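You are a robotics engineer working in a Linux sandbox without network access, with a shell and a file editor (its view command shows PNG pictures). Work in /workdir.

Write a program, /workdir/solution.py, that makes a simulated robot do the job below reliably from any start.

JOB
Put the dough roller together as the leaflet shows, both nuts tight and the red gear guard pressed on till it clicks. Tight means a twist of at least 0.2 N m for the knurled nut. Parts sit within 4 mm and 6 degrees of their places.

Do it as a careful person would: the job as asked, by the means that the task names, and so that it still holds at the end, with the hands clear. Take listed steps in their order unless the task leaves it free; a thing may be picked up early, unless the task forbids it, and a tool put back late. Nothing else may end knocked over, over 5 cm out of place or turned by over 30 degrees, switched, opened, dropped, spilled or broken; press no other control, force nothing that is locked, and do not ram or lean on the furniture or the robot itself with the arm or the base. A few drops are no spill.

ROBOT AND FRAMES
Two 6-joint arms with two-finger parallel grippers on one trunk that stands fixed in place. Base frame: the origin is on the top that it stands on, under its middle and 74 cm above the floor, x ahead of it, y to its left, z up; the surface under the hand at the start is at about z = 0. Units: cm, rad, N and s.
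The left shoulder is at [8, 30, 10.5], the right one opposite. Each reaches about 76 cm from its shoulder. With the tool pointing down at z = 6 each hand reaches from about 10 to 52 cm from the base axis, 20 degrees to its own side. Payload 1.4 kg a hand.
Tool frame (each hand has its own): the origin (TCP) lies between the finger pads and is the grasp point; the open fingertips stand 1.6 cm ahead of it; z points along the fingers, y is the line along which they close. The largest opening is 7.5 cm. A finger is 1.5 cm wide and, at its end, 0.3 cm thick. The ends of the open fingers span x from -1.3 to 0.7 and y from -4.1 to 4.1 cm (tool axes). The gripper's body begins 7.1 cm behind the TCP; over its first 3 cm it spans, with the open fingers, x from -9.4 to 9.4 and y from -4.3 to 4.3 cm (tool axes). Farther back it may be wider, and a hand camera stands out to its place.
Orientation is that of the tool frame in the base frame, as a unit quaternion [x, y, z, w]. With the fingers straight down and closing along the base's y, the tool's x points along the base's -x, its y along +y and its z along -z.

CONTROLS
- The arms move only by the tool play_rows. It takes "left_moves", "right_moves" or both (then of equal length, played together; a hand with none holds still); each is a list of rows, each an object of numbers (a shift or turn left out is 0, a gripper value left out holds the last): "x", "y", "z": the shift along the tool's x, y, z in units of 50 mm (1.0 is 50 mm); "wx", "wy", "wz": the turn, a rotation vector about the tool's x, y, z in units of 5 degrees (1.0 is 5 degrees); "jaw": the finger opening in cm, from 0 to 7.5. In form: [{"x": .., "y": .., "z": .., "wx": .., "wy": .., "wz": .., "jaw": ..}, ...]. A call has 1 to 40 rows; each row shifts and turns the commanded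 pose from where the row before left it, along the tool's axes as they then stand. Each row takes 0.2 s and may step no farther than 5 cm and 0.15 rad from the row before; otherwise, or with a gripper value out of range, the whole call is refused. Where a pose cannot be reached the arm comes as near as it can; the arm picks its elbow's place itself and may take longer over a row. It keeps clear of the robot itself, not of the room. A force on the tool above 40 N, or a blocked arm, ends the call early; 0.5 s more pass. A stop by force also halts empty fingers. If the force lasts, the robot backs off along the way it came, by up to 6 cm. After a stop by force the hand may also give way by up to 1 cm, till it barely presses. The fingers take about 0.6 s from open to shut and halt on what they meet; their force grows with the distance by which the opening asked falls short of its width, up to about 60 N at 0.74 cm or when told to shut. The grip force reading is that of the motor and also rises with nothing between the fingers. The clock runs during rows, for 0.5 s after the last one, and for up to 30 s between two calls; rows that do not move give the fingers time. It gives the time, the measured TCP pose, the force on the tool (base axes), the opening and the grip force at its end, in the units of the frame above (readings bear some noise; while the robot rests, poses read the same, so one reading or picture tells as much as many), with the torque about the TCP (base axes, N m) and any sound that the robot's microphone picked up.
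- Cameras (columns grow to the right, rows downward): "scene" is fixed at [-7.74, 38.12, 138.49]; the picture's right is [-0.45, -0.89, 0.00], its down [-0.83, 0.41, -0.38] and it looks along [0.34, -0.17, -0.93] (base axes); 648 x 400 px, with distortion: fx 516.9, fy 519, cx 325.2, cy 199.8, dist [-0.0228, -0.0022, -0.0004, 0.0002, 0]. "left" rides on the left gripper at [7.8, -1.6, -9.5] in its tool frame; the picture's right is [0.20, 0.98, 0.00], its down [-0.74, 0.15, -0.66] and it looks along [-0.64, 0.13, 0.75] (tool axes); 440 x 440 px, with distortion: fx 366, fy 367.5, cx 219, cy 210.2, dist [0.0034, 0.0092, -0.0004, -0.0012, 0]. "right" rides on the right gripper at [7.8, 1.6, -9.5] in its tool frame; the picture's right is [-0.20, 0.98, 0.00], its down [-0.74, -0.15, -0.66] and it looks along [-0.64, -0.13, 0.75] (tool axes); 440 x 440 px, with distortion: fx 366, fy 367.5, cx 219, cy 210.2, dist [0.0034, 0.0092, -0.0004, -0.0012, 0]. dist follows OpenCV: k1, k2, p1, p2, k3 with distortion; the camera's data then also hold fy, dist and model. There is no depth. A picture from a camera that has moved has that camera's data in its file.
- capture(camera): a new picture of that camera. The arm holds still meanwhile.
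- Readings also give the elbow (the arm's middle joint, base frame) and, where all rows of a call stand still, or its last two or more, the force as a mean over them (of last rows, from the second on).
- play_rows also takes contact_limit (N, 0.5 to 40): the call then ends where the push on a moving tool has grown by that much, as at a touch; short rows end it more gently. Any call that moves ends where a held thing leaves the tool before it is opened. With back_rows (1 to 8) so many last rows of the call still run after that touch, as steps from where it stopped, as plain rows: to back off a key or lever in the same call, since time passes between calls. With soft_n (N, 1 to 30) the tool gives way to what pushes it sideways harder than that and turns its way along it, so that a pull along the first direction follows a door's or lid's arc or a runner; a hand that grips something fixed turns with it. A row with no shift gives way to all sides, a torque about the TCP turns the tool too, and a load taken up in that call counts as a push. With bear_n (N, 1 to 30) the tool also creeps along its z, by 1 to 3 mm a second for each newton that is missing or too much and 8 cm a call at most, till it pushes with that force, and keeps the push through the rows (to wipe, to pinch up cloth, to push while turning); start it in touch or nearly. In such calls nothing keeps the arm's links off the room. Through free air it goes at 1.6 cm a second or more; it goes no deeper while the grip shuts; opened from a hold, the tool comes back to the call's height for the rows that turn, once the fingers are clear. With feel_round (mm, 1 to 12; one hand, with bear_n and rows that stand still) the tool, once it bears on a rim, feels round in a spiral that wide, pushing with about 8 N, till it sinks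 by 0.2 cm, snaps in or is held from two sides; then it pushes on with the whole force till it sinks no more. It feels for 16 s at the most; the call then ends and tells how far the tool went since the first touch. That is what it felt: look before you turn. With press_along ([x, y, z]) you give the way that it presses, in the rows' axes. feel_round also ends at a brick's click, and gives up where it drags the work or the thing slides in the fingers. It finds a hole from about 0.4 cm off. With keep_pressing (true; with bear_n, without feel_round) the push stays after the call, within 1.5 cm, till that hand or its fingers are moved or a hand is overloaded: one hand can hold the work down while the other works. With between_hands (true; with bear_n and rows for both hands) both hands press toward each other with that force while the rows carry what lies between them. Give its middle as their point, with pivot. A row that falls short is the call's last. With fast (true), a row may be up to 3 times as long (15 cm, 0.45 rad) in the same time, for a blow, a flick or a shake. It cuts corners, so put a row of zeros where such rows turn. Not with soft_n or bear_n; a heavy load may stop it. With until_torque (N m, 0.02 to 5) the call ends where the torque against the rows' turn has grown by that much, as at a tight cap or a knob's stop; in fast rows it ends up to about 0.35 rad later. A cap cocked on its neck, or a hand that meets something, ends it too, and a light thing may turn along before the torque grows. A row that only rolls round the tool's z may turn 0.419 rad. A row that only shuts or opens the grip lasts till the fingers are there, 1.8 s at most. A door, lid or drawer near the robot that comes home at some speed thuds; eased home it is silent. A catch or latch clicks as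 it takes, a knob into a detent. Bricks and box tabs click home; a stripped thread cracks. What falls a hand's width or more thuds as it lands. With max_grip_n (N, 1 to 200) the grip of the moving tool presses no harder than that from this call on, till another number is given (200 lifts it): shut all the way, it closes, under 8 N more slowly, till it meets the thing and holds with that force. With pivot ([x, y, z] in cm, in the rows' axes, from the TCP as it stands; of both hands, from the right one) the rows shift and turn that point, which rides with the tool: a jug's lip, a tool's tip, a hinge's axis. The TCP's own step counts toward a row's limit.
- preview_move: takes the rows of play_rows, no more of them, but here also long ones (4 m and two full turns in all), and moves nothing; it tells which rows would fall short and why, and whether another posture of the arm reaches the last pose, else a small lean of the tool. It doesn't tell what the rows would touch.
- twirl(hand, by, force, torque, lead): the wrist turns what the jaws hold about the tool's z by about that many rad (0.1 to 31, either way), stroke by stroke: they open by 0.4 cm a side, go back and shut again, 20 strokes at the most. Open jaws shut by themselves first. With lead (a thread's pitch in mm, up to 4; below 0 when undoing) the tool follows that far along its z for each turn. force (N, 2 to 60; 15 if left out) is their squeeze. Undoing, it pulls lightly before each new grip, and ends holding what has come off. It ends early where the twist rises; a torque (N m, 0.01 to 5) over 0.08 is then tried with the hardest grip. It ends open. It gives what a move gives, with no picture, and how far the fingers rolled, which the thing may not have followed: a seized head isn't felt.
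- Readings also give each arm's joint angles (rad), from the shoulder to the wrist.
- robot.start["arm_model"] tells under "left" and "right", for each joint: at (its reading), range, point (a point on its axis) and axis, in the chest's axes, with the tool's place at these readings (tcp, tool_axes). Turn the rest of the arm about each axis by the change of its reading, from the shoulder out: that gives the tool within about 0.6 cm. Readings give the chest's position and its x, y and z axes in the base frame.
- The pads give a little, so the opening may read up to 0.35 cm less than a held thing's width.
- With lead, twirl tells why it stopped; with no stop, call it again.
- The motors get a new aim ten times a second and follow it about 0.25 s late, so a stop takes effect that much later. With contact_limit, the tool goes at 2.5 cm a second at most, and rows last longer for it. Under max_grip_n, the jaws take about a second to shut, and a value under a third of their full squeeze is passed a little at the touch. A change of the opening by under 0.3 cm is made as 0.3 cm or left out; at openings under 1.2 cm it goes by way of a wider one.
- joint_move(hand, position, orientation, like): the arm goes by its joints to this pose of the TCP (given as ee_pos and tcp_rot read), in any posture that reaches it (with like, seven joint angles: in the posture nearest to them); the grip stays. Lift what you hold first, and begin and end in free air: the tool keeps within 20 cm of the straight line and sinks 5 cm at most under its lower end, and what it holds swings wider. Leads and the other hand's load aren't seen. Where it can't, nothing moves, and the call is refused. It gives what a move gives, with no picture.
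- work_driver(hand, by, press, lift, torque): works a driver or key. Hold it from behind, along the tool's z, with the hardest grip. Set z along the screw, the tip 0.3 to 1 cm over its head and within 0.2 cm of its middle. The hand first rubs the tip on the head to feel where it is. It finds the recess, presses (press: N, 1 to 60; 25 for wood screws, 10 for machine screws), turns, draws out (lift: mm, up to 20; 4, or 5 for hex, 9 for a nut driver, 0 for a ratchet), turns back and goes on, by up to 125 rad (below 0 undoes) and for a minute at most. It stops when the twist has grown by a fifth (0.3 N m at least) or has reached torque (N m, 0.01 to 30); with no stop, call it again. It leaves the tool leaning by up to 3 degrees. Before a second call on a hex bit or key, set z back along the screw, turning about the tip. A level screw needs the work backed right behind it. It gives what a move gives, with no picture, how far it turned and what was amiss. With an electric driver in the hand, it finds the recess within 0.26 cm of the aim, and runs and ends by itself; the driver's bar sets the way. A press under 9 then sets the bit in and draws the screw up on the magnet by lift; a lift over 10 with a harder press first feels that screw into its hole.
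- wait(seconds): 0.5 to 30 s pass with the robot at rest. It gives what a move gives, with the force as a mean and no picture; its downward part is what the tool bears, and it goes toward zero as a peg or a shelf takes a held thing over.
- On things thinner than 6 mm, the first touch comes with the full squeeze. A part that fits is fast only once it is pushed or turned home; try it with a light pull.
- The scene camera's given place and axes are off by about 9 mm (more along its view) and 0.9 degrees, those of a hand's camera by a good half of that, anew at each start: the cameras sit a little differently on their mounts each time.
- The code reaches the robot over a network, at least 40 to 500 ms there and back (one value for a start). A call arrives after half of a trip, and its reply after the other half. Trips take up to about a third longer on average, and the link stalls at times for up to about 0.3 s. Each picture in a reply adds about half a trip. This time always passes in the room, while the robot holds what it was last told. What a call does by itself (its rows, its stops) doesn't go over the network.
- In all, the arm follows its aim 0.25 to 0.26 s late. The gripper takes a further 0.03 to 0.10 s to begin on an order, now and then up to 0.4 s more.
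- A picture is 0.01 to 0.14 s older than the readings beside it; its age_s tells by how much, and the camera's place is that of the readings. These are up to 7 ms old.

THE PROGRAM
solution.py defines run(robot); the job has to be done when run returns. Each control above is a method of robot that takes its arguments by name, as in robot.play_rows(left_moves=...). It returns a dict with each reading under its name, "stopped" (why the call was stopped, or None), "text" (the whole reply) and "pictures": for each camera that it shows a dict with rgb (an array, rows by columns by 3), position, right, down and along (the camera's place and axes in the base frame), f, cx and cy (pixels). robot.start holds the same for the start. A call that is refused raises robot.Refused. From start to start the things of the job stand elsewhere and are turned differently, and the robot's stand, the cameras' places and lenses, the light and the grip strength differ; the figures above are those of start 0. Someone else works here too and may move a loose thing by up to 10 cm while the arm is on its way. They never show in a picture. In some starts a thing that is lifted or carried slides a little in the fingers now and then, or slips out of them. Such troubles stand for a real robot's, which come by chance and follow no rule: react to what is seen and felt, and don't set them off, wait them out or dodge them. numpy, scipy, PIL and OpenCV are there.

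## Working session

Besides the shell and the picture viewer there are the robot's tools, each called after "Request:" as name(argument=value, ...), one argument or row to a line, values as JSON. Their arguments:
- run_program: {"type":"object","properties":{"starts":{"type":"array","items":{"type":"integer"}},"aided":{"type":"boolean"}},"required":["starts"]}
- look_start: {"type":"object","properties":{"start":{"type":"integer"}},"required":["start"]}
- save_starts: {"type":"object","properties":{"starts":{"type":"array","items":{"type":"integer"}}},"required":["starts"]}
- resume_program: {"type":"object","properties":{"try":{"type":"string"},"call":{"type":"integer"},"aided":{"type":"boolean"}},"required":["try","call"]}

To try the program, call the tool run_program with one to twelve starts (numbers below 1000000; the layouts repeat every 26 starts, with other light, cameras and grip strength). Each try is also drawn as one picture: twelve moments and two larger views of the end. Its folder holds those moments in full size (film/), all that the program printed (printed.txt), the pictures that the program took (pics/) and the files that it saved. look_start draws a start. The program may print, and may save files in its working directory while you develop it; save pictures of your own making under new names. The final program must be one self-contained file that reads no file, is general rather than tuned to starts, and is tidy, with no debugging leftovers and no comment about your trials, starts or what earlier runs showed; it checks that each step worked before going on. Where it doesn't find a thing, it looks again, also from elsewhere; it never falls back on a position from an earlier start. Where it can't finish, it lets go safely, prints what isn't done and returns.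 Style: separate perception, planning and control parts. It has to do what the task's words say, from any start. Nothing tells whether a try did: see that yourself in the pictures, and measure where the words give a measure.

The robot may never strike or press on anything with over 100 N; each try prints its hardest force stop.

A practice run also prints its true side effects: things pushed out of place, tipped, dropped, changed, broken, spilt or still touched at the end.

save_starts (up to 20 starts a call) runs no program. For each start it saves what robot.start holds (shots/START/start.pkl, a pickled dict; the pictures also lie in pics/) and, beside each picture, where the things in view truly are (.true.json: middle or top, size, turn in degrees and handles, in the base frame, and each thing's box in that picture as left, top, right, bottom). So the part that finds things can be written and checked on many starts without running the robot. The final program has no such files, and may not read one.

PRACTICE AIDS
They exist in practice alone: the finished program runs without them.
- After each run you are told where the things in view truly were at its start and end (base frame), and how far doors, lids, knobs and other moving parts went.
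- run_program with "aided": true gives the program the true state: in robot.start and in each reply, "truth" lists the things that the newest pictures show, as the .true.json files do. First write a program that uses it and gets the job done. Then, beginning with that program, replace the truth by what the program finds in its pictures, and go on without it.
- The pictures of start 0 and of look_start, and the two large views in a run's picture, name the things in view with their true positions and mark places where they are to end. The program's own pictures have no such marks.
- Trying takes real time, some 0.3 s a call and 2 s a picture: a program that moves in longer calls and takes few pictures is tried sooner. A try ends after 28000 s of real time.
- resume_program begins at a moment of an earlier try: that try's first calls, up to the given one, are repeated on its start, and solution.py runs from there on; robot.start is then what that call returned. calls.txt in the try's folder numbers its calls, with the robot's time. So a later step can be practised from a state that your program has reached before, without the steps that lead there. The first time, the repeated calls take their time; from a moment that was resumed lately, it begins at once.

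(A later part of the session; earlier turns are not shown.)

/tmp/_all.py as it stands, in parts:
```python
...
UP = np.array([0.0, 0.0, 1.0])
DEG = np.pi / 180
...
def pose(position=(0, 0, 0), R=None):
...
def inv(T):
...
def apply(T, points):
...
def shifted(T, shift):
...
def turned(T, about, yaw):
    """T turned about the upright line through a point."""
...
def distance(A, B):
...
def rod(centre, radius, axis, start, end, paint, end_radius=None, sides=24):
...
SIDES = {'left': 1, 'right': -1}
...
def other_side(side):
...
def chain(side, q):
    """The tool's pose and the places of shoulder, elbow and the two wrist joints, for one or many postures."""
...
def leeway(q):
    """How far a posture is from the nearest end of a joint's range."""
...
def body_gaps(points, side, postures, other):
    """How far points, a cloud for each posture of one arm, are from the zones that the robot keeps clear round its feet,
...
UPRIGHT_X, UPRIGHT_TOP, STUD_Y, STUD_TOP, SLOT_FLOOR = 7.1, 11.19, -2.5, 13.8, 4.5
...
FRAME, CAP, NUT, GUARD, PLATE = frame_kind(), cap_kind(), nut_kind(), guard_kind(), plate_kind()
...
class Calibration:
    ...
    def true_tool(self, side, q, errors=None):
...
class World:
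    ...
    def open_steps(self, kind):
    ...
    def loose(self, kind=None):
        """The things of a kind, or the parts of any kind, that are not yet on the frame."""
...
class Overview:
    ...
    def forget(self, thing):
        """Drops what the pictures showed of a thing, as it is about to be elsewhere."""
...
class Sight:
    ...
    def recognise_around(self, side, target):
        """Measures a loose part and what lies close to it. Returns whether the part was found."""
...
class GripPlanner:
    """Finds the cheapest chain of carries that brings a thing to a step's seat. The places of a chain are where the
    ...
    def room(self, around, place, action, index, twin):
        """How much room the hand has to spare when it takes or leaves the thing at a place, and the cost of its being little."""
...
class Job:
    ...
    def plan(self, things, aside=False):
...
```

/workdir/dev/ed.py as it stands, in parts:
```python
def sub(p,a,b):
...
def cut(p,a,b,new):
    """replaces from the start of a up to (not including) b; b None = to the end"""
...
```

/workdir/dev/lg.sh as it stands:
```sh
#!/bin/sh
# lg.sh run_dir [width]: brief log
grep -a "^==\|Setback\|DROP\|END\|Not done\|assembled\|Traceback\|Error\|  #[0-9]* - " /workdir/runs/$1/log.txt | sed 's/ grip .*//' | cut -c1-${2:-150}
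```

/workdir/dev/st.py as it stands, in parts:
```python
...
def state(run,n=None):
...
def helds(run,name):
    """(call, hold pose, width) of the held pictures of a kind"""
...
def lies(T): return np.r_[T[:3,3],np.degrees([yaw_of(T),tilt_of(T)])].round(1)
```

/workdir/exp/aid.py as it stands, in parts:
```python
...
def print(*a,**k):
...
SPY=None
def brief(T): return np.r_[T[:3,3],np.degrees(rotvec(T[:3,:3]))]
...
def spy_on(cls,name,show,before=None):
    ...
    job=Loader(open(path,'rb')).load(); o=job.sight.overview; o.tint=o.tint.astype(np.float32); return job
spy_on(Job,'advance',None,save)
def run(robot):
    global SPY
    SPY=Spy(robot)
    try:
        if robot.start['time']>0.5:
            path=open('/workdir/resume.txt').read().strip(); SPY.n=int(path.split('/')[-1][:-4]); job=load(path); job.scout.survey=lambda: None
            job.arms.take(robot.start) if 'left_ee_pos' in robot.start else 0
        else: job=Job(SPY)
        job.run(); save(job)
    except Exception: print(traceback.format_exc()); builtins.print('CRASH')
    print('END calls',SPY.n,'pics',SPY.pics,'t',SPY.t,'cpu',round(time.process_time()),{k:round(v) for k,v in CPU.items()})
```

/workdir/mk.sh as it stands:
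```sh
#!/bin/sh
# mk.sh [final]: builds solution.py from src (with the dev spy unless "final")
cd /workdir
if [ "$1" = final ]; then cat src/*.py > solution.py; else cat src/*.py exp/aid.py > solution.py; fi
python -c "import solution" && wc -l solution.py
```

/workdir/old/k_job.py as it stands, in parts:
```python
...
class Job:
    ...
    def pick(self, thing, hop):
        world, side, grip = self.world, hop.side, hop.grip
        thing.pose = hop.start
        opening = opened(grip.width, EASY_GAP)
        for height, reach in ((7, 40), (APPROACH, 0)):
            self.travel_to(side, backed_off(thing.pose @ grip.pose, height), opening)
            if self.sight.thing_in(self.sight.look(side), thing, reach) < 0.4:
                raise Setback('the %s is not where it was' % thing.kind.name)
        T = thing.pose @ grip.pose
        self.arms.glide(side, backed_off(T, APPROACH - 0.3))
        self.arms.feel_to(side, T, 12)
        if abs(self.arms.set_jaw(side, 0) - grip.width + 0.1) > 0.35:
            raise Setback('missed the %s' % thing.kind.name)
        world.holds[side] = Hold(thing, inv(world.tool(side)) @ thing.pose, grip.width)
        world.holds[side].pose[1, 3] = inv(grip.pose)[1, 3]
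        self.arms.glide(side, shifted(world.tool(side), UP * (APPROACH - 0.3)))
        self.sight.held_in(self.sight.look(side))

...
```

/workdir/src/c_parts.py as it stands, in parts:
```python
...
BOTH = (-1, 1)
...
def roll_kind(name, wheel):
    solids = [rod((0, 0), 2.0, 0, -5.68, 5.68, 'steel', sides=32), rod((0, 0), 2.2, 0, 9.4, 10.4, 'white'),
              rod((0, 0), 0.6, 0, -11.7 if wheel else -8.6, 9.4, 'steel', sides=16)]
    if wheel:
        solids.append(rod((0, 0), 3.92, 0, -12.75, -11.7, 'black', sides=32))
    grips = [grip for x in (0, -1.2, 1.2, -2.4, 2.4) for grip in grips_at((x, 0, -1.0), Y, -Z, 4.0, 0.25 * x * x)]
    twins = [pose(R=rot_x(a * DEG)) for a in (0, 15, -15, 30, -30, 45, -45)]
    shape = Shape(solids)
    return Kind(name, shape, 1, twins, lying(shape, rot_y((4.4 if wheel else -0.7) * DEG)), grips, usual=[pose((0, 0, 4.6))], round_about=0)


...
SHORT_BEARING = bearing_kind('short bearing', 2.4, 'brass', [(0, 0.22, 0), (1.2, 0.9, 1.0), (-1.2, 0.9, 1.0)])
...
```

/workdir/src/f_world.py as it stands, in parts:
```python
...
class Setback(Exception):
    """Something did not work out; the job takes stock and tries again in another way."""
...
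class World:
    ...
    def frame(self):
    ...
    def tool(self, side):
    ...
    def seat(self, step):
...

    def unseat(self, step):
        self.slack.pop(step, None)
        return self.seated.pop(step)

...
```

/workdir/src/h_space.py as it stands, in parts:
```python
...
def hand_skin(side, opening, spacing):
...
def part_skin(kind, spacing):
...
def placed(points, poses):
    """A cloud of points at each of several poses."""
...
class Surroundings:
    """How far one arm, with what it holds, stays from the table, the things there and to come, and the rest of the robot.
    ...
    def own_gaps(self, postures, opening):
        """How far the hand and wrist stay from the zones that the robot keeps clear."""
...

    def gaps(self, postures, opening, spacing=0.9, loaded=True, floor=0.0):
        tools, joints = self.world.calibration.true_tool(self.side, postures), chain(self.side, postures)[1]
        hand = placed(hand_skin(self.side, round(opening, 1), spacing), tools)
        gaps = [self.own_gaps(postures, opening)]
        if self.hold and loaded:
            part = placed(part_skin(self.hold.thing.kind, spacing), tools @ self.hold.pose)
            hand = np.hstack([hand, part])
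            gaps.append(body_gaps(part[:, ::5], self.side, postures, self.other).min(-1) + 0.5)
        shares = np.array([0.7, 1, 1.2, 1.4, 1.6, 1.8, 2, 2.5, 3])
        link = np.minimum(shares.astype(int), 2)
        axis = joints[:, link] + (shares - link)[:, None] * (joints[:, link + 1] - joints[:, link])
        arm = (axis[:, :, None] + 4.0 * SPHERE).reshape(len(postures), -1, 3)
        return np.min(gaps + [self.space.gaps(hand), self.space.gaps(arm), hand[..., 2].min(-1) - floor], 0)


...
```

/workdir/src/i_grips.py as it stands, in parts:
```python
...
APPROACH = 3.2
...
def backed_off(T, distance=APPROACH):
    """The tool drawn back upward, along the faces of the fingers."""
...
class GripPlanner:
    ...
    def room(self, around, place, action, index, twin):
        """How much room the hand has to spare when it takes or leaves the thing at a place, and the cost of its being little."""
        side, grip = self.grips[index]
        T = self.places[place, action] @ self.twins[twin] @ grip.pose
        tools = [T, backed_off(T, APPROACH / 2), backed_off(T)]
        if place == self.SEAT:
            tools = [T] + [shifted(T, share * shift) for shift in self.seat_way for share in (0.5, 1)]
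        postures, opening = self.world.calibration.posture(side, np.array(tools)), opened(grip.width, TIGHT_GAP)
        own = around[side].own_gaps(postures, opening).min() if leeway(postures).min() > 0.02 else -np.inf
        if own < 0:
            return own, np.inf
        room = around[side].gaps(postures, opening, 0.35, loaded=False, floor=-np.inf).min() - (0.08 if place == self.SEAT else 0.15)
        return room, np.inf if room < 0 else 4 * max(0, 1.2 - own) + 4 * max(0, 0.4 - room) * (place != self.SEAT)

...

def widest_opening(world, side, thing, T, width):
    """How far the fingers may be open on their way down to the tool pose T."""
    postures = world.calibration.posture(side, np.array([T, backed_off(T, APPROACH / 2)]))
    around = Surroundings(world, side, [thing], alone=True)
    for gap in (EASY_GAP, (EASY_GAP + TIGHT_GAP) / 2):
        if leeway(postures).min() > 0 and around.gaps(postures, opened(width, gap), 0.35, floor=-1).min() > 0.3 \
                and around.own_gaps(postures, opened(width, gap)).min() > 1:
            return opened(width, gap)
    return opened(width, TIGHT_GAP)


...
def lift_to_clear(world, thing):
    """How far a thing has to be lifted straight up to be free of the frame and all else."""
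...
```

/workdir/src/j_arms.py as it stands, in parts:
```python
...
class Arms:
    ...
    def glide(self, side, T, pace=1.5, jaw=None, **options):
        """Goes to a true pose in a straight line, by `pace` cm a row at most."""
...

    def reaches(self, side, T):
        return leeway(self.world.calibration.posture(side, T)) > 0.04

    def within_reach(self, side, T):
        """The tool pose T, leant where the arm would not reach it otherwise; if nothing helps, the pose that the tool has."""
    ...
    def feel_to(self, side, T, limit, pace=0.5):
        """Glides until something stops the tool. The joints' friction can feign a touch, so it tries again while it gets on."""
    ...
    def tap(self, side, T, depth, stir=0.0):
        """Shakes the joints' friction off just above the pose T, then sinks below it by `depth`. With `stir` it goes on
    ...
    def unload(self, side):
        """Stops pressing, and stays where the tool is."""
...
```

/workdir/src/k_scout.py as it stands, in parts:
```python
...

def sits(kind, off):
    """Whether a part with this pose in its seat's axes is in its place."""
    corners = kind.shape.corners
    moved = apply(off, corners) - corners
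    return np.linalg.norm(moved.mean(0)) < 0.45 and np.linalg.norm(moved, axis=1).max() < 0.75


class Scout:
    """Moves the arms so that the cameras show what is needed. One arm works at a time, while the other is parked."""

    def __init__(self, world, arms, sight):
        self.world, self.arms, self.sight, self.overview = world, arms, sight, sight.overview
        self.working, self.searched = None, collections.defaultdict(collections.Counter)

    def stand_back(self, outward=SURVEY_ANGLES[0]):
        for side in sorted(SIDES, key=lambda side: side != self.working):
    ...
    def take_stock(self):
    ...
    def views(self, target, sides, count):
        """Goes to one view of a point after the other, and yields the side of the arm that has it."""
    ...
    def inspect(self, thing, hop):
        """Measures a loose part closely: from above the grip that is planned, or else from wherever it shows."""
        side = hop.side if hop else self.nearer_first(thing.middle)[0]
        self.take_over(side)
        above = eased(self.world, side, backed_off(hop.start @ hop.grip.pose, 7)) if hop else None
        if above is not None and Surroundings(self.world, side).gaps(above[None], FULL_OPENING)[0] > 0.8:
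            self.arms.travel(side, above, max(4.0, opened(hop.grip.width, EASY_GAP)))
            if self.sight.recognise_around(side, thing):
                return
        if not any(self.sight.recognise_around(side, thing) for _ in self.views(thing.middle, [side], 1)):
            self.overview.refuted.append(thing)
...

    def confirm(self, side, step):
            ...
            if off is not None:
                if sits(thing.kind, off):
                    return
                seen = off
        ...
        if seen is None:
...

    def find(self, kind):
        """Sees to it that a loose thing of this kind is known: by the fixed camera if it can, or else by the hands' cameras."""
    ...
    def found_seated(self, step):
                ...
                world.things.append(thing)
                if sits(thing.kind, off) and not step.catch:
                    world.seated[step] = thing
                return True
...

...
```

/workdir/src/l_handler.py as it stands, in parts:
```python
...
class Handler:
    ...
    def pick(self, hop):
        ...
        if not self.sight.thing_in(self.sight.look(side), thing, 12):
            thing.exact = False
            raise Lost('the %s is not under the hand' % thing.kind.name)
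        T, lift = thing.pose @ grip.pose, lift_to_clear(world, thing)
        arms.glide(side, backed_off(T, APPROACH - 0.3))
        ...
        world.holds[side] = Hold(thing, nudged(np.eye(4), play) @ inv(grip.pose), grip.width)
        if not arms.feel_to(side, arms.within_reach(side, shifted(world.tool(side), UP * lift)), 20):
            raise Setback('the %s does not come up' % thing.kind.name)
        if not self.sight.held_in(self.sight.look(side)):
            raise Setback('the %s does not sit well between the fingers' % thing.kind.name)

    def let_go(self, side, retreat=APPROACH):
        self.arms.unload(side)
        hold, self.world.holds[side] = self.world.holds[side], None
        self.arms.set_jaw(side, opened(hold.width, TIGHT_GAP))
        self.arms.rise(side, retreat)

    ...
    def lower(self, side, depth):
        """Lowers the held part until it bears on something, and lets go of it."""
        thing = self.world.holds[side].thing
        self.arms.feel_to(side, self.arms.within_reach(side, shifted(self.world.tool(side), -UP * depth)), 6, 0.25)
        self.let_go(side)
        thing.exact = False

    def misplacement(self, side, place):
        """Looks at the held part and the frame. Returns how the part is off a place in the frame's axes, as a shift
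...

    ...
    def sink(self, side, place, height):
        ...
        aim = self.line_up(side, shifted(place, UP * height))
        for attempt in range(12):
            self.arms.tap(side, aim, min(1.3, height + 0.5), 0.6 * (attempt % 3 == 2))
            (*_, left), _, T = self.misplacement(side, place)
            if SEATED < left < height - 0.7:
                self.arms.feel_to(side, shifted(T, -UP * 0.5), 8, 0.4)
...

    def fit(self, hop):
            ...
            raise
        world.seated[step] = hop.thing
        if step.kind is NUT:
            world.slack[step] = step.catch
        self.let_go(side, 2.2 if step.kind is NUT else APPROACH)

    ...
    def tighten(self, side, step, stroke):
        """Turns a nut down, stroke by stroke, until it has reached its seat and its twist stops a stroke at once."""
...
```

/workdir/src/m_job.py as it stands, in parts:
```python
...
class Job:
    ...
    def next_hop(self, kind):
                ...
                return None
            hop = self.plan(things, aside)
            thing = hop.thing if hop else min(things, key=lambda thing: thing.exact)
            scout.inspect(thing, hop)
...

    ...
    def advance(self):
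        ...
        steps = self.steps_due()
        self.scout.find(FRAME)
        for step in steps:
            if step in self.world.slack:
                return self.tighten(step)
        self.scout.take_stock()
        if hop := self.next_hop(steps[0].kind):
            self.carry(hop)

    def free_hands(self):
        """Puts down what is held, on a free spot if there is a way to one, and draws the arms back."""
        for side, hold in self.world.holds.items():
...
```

View /tmp/m.png

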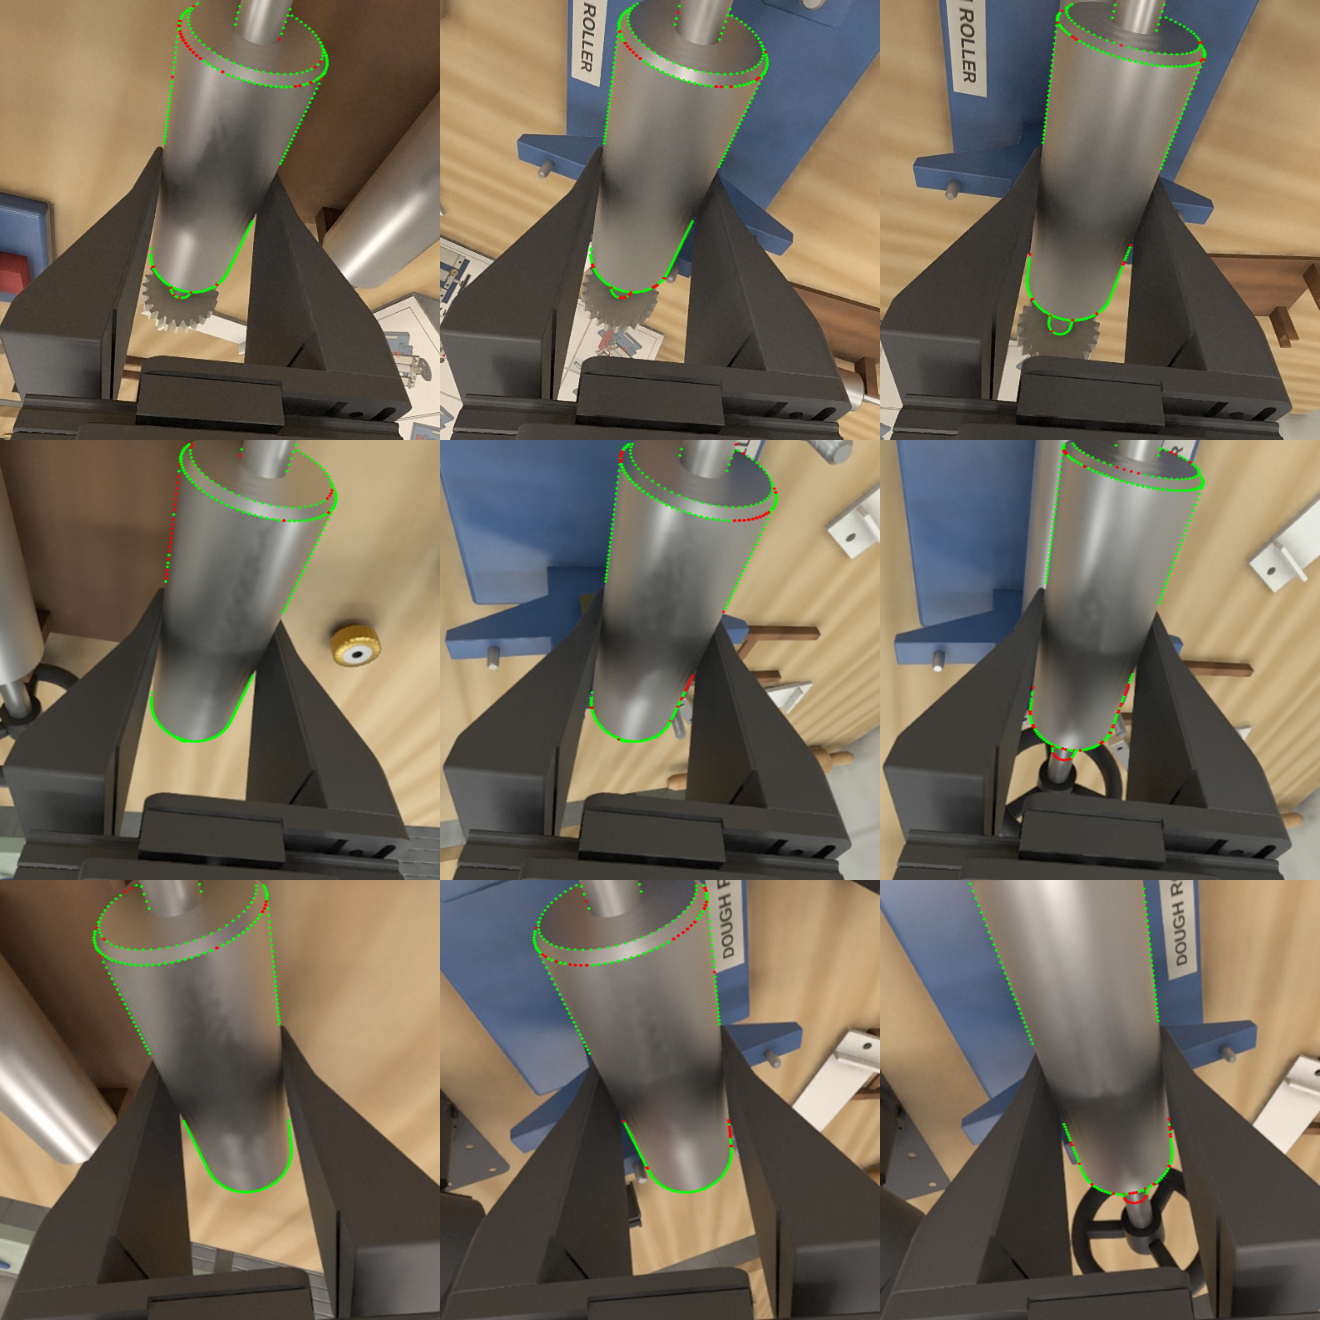

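```bash
cd /workdir/dev && python - <<'EOF'
from ed import *
sub('c_parts.py',"""    solids = [rod((0, 0), 2.0, 0, -5.68, 5.68, 'steel', sides=32), rod((0, 0), 2.2, 0, 9.4, 10.4, 'white'),
              rod((0, 0), 0.6, 0, -11.7 if wheel else -8.6, 9.4, 'steel', sides=16)]
""","""    solids = [rod((0, 0), 2.0, 0, -5.58, 5.58, 'steel', sides=32), rod((0, 0), 2.2, 0, 9.4, 10.4, 'white'),
              rod((0, 0), 0.6, 0, -11.7 if wheel else -8.6, 9.4, 'steel', sides=16)]
    solids += [rod((0, 0), 2.0, 0, s * 5.58, s * 5.78, 'steel', 1.8, sides=32) for s in BOTH]
""")
EOF
cat ed.py; cat > t1.py <<'EOF'
from st import *
job=state('026_start3',34); W=job.world
th=W.loose(SHORT_BEARING)[0]; print(lies(th.pose),[ (t.kind.name,lies(t.pose)[:2]) for t in W.things if np.linalg.norm(t.middle-th.middle)<22])
for yaw in (0,5):
    th.pose=turned(th.pose,th.pose[:3,3],yaw*DEG)
    P=GripPlanner(W,th,W.open_steps(th.kind)[0]); c=P.costs[0,0]
    print('finite',[(s,np.isfinite(c[[g[0]==s for g in P.grips]]).sum()) for s in SIDES])
    for flat in np.argsort(c,None)[:np.isfinite(c).sum()][:60]:
        i,t=np.unravel_index(flat,c.shape); r=P.room(P.now,0,0,i,t)
        if r[0]>-1.5: print(P.grips[i][0],brief(P.grips[i][1].pose).round(0),t,np.round(r,2))
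    h=job.plan([th]); print(h and (h.cost,h.side))
EOF
python t1.py; cat plan.py
```

```text
def sub(p,a,b):
    p='/workdir/'+(p if '/' in p else 'src/'+p); s=open(p).read(); assert s.count(a)==1,(p,a,s.count(a)); open(p,'w').write(s.replace(a,b))
def cut(p,a,b,new):
    """replaces from the start of a up to (not including) b; b None = to the end"""
    p='/workdir/'+(p if '/' in p else 'src/'+p); s=open(p).read(); assert s.count(a)==1,(p,a,s.count(a)); i=s.index(a); j=len(s) if b is None else s.index(b,i); open(p,'w').write(s[:i]+new+s[j:])
[11.6 21.7 -0.  20.   0. ] [('tall bearing', array([ 5.5, 15.5])), ('short bearing', array([11.6, 21.7]))]
finite [('left', np.int64(96)), ('right', np.int64(40))]
left [   0.    2.    3.  116. -116.   21.] 1 [-0.29   inf]
left [   0.   -2.    3. -116. -116.  -21.] 0 [-0.29   inf]
left [   0.   -1.    2. -116. -116.  -21.] 0 [-1.24   inf]
left [   0.    1.    2.  116. -116.   21.] 1 [-1.24   inf]
left [ -2.   0.   2. 174.   0.  47.] 1 [0.16 0.95]
left [   2.    0.    2.   -0. -150.   -0.] 0 [0.16 0.95]
left [   2.    0.    2.   -0. -160.   -0.] 0 [0.38 0.09]
left [ -2.   0.   2. 177.   0.  31.] 1 [0.38 0.09]
left [   1.    0.    2.   -0. -170.   -0.] 0 [0.18 4.38]
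left [ -1.   0.   2. 179.   0.  16.] 1 [0.18 4.38]
left [  1.   0.   2.   0. 180.   0.] 0 [-0.63   inf]
left [ -1.   0.   2. 180.   0.   0.] 1 [-0.63   inf]
left [  1.   0.   2.   0. 170.   0.] 0 [-1.39   inf]
left [ -1.   0.   2. 179.   0. -16.] 1 [-1.39   inf]
left [  -0.    0.    2.   -0. -150.   -0.] 0 [-0.41   inf]
left [  0.   0.   2. 174.   0.  47.] 1 [-0.41   inf]
right [  0.   2.   3. 104. 104. -38.] 1 [-0.09   inf]
right [   0.   -2.    3. -104.  104.   38.] 0 [-0.09   inf]
left [  -0.    0.    2.   -0. -160.   -0.] 0 [-0.59   inf]
left [  0.   0.   2. 177.   0.  31.] 1 [-0.59   inf]
left [  1.   0.   2. 179.   0.  16.] 1 [-0.9  inf]
left [  -1.    0.    2.   -0. -170.   -0.] 0 [-0.9  inf]
(np.float64(9.135290980079176), 'left')
finite [('left', np.int64(98)), ('right', np.int64(40))]
left [   0.    2.    3.  116. -116.   21.] 1 [-0.27   inf]
left [   0.   -2.    3. -116. -116.  -21.] 0 [-0.27   inf]
left [   0.   -1.    2. -116. -116.  -21.] 0 [-1.27   inf]
left [   0.    1.    2.  116. -116.   21.] 1 [-1.27   inf]
left [ -2.   0.   2. 174.   0.  47.] 1 [-0.71   inf]
left [   2.    0.    2.   -0. -150.   -0.] 0 [-0.71   inf]
left [   2.    0.    2.   -0. -160.   -0.] 0 [-0.3  inf]
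left [ -2.   0.   2. 177.   0.  31.] 1 [-0.3  inf]
left [ -1.   0.   2. 179.   0.  16.] 1 [-0.05   inf]
left [   1.    0.    2.   -0. -170.   -0.] 0 [-0.05   inf]
left [ -1.   0.   2. 180.   0.   0.] 1 [-0.88   inf]
left [  1.   0.   2.   0. 180.   0.] 0 [-0.88   inf]
left [  0.   0.   2. 174.   0.  47.] 1 [-0.58   inf]
left [  -0.    0.    2.   -0. -150.   -0.] 0 [-0.58   inf]
left [  -0.    0.    2.   -0. -160.   -0.] 0 [-0.77   inf]
left [  0.   0.   2. 177.   0.  31.] 1 [-0.77   inf]
left [  -1.    0.    2.   -0. -170.   -0.] 0 [-1.02   inf]
left [  1.   0.   2. 179.   0.  16.] 1 [-1.02   inf]
right [   0.   -2.    3. -104.  104.   38.] 0 [-0.05   inf]
right [  0.   2.   3. 104. 104. -38.] 1 [-0.05   inf]
(np.float64(10.217736023079564), 'left')
from sv import *
def world_of(s,quiet=True):
    """the true layout, with tilted plates laid flat"""
    p=shot(s); w=World(); w.postures={h:posture_for(h,meas(p.read,h)) for h in SIDES}; w.openings={h:7.5 for h in SIDES}
    o=Overview(w,p.read['pictures']['scene']); f=Finder(o.picture,o.tint,o.known,w.outline).search([LEAFLET],())
    for t in all_truth(s):
        if t['name'] in NAMES: th=thing_of(t); w.add(th.kind,th.pose)
    if f: w.add(LEAFLET,f[0].pose)
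    w.outline=np.array([[-12,-80],[80,-80],[80,80],[-12,80]],float) if 0 else w.outline
    w.postures={h:parking(w,h,65*DEG) for h in SIDES}; return w
if __name__=='__main__':
  for s in map(int,sys.argv[1:]):
    w=world_of(s); t0=time.time(); line=f'{s:2d} '; tp=te=0
    for group in STAGES:
        todo=list(group); n=0
        while todo:
            th=w.loose(todo[0].kind); n+=1
            if not th: line+=' none'; break
            t2=time.time(); e=about_to_be_shut_in(w); te+=time.time()-t2
            if e: line+=' ['+e.kind.name+']'; th=[e]
            hop=best_hop([GripPlanner(w,t,st) for t in th for st in w.open_steps(t.kind)])
            if hop is None or hop.cost>100 or n>8: line+=' FAIL '+todo[0].kind.name+(' take' if hop is None else ' seat'); break
            th,st=hop.thing,hop.step
            line+=f' {hop.side[0].upper()}{hop.cost-2.5:.1f}'; h=hop.side; t1=time.time()
            try:
                for o in SIDES:
                    if o!=h: w.postures[o]=parking(w,o,65*DEG)
                q=w.calibration.posture(h,backed_off(hop.start@hop.grip.pose)); p=find_path(w,h,q,opened(hop.grip.width,.8)); w.postures[h]=q; w.holds[h]=Hold(th,inv(hop.grip.pose),hop.grip.width)
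                T=shifted(hop.goal@hop.grip.pose,w.frame.pose[:3,:3]@st.way[0] if hop.final else UP*APPROACH)
                q=w.calibration.posture(h,T); p2=find_path(w,h,q,hop.grip.width); w.postures[h]=q
            except Setback: line+=' NOPATH'+('2' if w.holds[h] else '1'); w.postures[h]=parking(w,h,65*DEG)
            tp+=time.time()-t1; w.holds[h]=None; th.pose=hop.goal
            if hop.final:
                w.seated[st]=th; w.refresh(); todo.remove(st)
                if st.kind is NUT: line+='s%d'%max(len(longest_stroke(w,x,th)) for x in SIDES)
        line+=' |'
    print(line,f' {time.time()-t0:.0f}s paths {tp:.0f}s ahead {te:.0f}s',flush=True)
```

```bash
cd /workdir/dev && python - <<'EOF'
from ed import *
# arms: settle
sub('j_arms.py',"""    def reaches(self, side, T):""","""    def settle(self, side, T, limit=None):
        \"\"\"Goes to a pose, by feel if a limit is given, and again while friction leaves the tool off it. Returns the miss.\"\"\"
        for _ in range(3):
            free = self.feel_to(side, T, limit) if limit else not self.glide(side, T)
            miss = distance(self.world.tool(side), T)[0]
            if miss < 0.35 or not free:
                break
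        return miss

    def reaches(self, side, T):""")
cut('l_handler.py',"        T, lift = thing.pose @ grip.pose, lift_to_clear(world, thing)","            thing.exact = False\n            raise Setback('the fingers do not","""        T = thing.pose @ grip.pose
        arms.settle(side, backed_off(T, APPROACH - 0.3))
        if arms.settle(side, T, 12) > 0.6:
""")
cut('l_handler.py',"        if not arms.feel_to(side, arms.within_reach(side, shifted(world.tool(side), UP * lift)), 20):","        if not self.sight.held_in","""        self.lift(side)
""")
sub('l_handler.py',"""    def let_go(self, side, retreat=APPROACH):
        self.arms.unload(side)
        hold, self.world.holds[side] = self.world.holds[side], None
""","""    def lift(self, side):
        \"\"\"Lifts the held part clear of everything. If it does not come, lets go of it where it is.\"\"\"
        thing = self.world.holds[side].thing
        T = self.arms.within_reach(side, shifted(self.world.tool(side), UP * lift_to_clear(self.world, thing)))
        if not self.arms.feel_to(side, T, 20):
            self.let_go(side)
            raise Setback('the %s does not come up' % thing.kind.name)

    def let_go(self, side, retreat=APPROACH):
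        self.arms.unload(side)
        hold, self.world.holds[side] = self.world.holds[side], None
        hold.thing.exact = False
        self.sight.overview.forget(hold.thing)
""")
cut('l_handler.py',"        thing = self.world.holds[side].thing\n        self.arms.feel_to(side, self.arms.within_reach(side, shifted(self.world.tool(side), -UP * depth))","    def misplacement","""        self.arms.feel_to(side, self.arms.within_reach(side, shifted(self.world.tool(side), -UP * depth)), 6, 0.25)
        self.let_go(side)

""")
sub('l_handler.py',"""        for attempt in range(12):
            self.arms.tap(""","""        for attempt in range(12):
            if not has_room(self.world, side, self.world.frame.pose @ place @ inv(hold.pose)):
                raise Setback('the %s has shifted too far in the fingers' % hold.thing.kind.name)
            self.arms.tap(""")
sub('i_grips.py',"""def widest_opening(""","""def has_room(world, side, T):
    \"\"\"Whether the hand, as it now holds a thing, can be at the tool pose T.\"\"\"
    posture, around = world.calibration.posture(side, T), Surroundings(world, side, alone=True)
    return leeway(posture) > 0 and around.space.gaps(apply(T, hand_skin(side, round(world.openings[side], 1), 0.35))) > -0.15


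def widest_opening(""")
sub('i_grips.py',"""        if own < 0:
            return own, np.inf
        room = around[side].gaps(postures, opening, 0.35, loaded=False, floor=-np.inf).min() - (0.08 if place == self.SEAT else 0.15)
        return room, np.inf if room < 0 else 4 * max(0, 1.2 - own) + 4 * max(0, 0.4 - room) * (place != self.SEAT)""",
"""        if own < -0.6:
            return own, np.inf
        room = around[side].thing_gaps(postures, opening, 0.35, loaded=False, floor=-np.inf).min() - (0.08 if place == self.SEAT else 0.15)
        return min(own, room), np.inf if room < 0 else 4 * max(0, 1.2 - own, 1.2 - 3 * own) + 4 * max(0, 0.4 - room) * (place != self.SEAT)""")
cut('h_space.py',"    def gaps(self, postures, opening, spacing=0.9","        shares = np.array","""    def gaps(self, postures, opening, *options, **named):
        return np.minimum(self.own_gaps(postures, opening), self.thing_gaps(postures, opening, *options, **named))

    def thing_gaps(self, postures, opening, spacing=0.9, loaded=True, floor=0.0):
        tools, joints = self.world.calibration.true_tool(self.side, postures), chain(self.side, postures)[1]
        hand, gaps = placed(hand_skin(self.side, round(opening, 1), spacing), tools), []
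        if self.hold and loaded:
            part = placed(part_skin(self.hold.thing.kind, spacing), tools @ self.hold.pose)
            hand = np.hstack([hand, part])
            gaps.append(body_gaps(part[:, ::5], self.side, postures, self.other).min(-1) + 0.5)
""")
# seats
cut('k_scout.py',"def sits(kind, off):","class Scout","""def sits(step, off):
    \"\"\"Whether a part with this pose in its seat's axes is in its place; a nut may be anywhere on its stud.\"\"\"
    corners = step.kind.shape.corners
    moved = apply(off, corners) - corners - UP * np.clip(off[2, 3], 0, STUD_TOP - step.seat[2, 3]) * (step.kind is NUT)
    return np.linalg.norm(moved.mean(0)) < 0.45 and np.linalg.norm(moved, axis=1).max() < 0.75


""")
sub('k_scout.py',"""                if sits(thing.kind, off):
                    return""","""                if sits(step, off):
                    return""")
sub('k_scout.py',"""                if sits(thing.kind, off) and not step.catch:
                    world.seated[step] = thing""","""                if sits(step, off) and step.kind is not GUARD:
                    world.set_in(step, thing)""")
sub('k_scout.py',"        if not any(self.sight.recognise_around(side, thing) for _ in self.views(thing.middle, [side], 1)):",
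"        if not any(self.sight.recognise_around(viewer, thing) for viewer in self.views(thing.middle, [side, other_side(side)], 1)):")
sub('f_world.py',"""    def unseat(self, step):""","""    def set_in(self, step, thing):
        self.seated[step] = thing
        if step.kind is NUT:
            self.slack[step] = step.catch

    def unseat(self, step):""")
sub('l_handler.py',"""        world.seated[step] = hop.thing
        if step.kind is NUT:
            world.slack[step] = step.catch
""","""        world.set_in(step, hop.thing)
""")
sub('m_job.py',"""        self.scout.find(FRAME)
        for step in steps:
            if step in self.world.slack:
                return self.tighten(step)
        self.scout.take_stock()
""","""        self.scout.take_stock()
        self.scout.find(FRAME)
        for step in steps:
            if step in self.world.slack:
                return self.tighten(step)
""")
sub('m_job.py',"""                try:
                    hop = self.plan""","""                try:
                    self.handler.lift(side)
                    hop = self.plan""")
sub('exp/aid.py',"""spy_on(Job,'advance',None,save)""","""spy_on(Job,'advance',None,save)
spy_on(Arms,'settle',lambda a,out,side,T,*l: out>0.35 and print(f'  #{SPY.n} settle miss',a.world.tool(side)[:3,3]-T[:3,3],l,a.forces[side]))
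spy_on(Arms,'feel_to',lambda a,out,side,T,*l: out and distance(a.world.tool(side),T)[0]>0.45 and print(f'  #{SPY.n} felt miss',a.world.tool(side)[:3,3]-T[:3,3],a.forces[side]))
class Enough(BaseException): pass
def _cap(job):
    if SPY.t>2000 or job.setbacks>=CAP_SETBACKS: raise Enough()
CAP_SETBACKS=7
spy_on(Job,'advance',None,_cap)""")
sub('exp/aid.py',"    except Exception: print(traceback","    except Enough: print('Not done: gave up (dev)'); builtins.print('GAVE UP')\n    except Exception: print(traceback")
EOF
grep -n "exact" ../src/*.py | cut -c1-170
```

```text
../src/c_parts.py:225:    """Something on the table. `exact` tells that a hand's camera has measured it since it last moved."""
../src/c_parts.py:228:    exact: bool = False
../src/f_world.py:88:        thing.pose, thing.exact = shifted(thing.pose, -UP * thing.lowest), False
../src/g_sight.py:65:                least = max(Finder.GOOD, 0.75 * near.quality) if thing.kind is FRAME or not thing.exact else 0
../src/g_sight.py:119:            if other is not thing and other.exact and np.linalg.norm(eye + along * way - other.middle) < reach + other.kind.shape.radius:
../src/g_sight.py:135:                world.frame.exact = True
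../src/g_sight.py:164:            thing.pose, thing.exact = thing.kind.twin_nearest(picture.pose @ fit.pose, thing.pose), True
../src/g_sight.py:180:            thing.pose, thing.exact = picture.pose @ fit.pose, True
../src/g_sight.py:190:                if thing.exact:
../src/g_sight.py:194:        return target.exact and self.thing_in(picture, target, 20) or self.recognise(picture, finder, target)
../src/l_handler.py:24:            thing.exact = False
../src/l_handler.py:29:            thing.exact = False
../src/l_handler.py:32:            thing.exact = False
../src/l_handler.py:53:        hold.thing.exact = False
../src/m_job.py:45:            thing = hop.thing if hop else min(things, key=lambda thing: thing.exact)
```

```bash
cd /workdir
./mk.sh
```

```text
2617 solution.py
```

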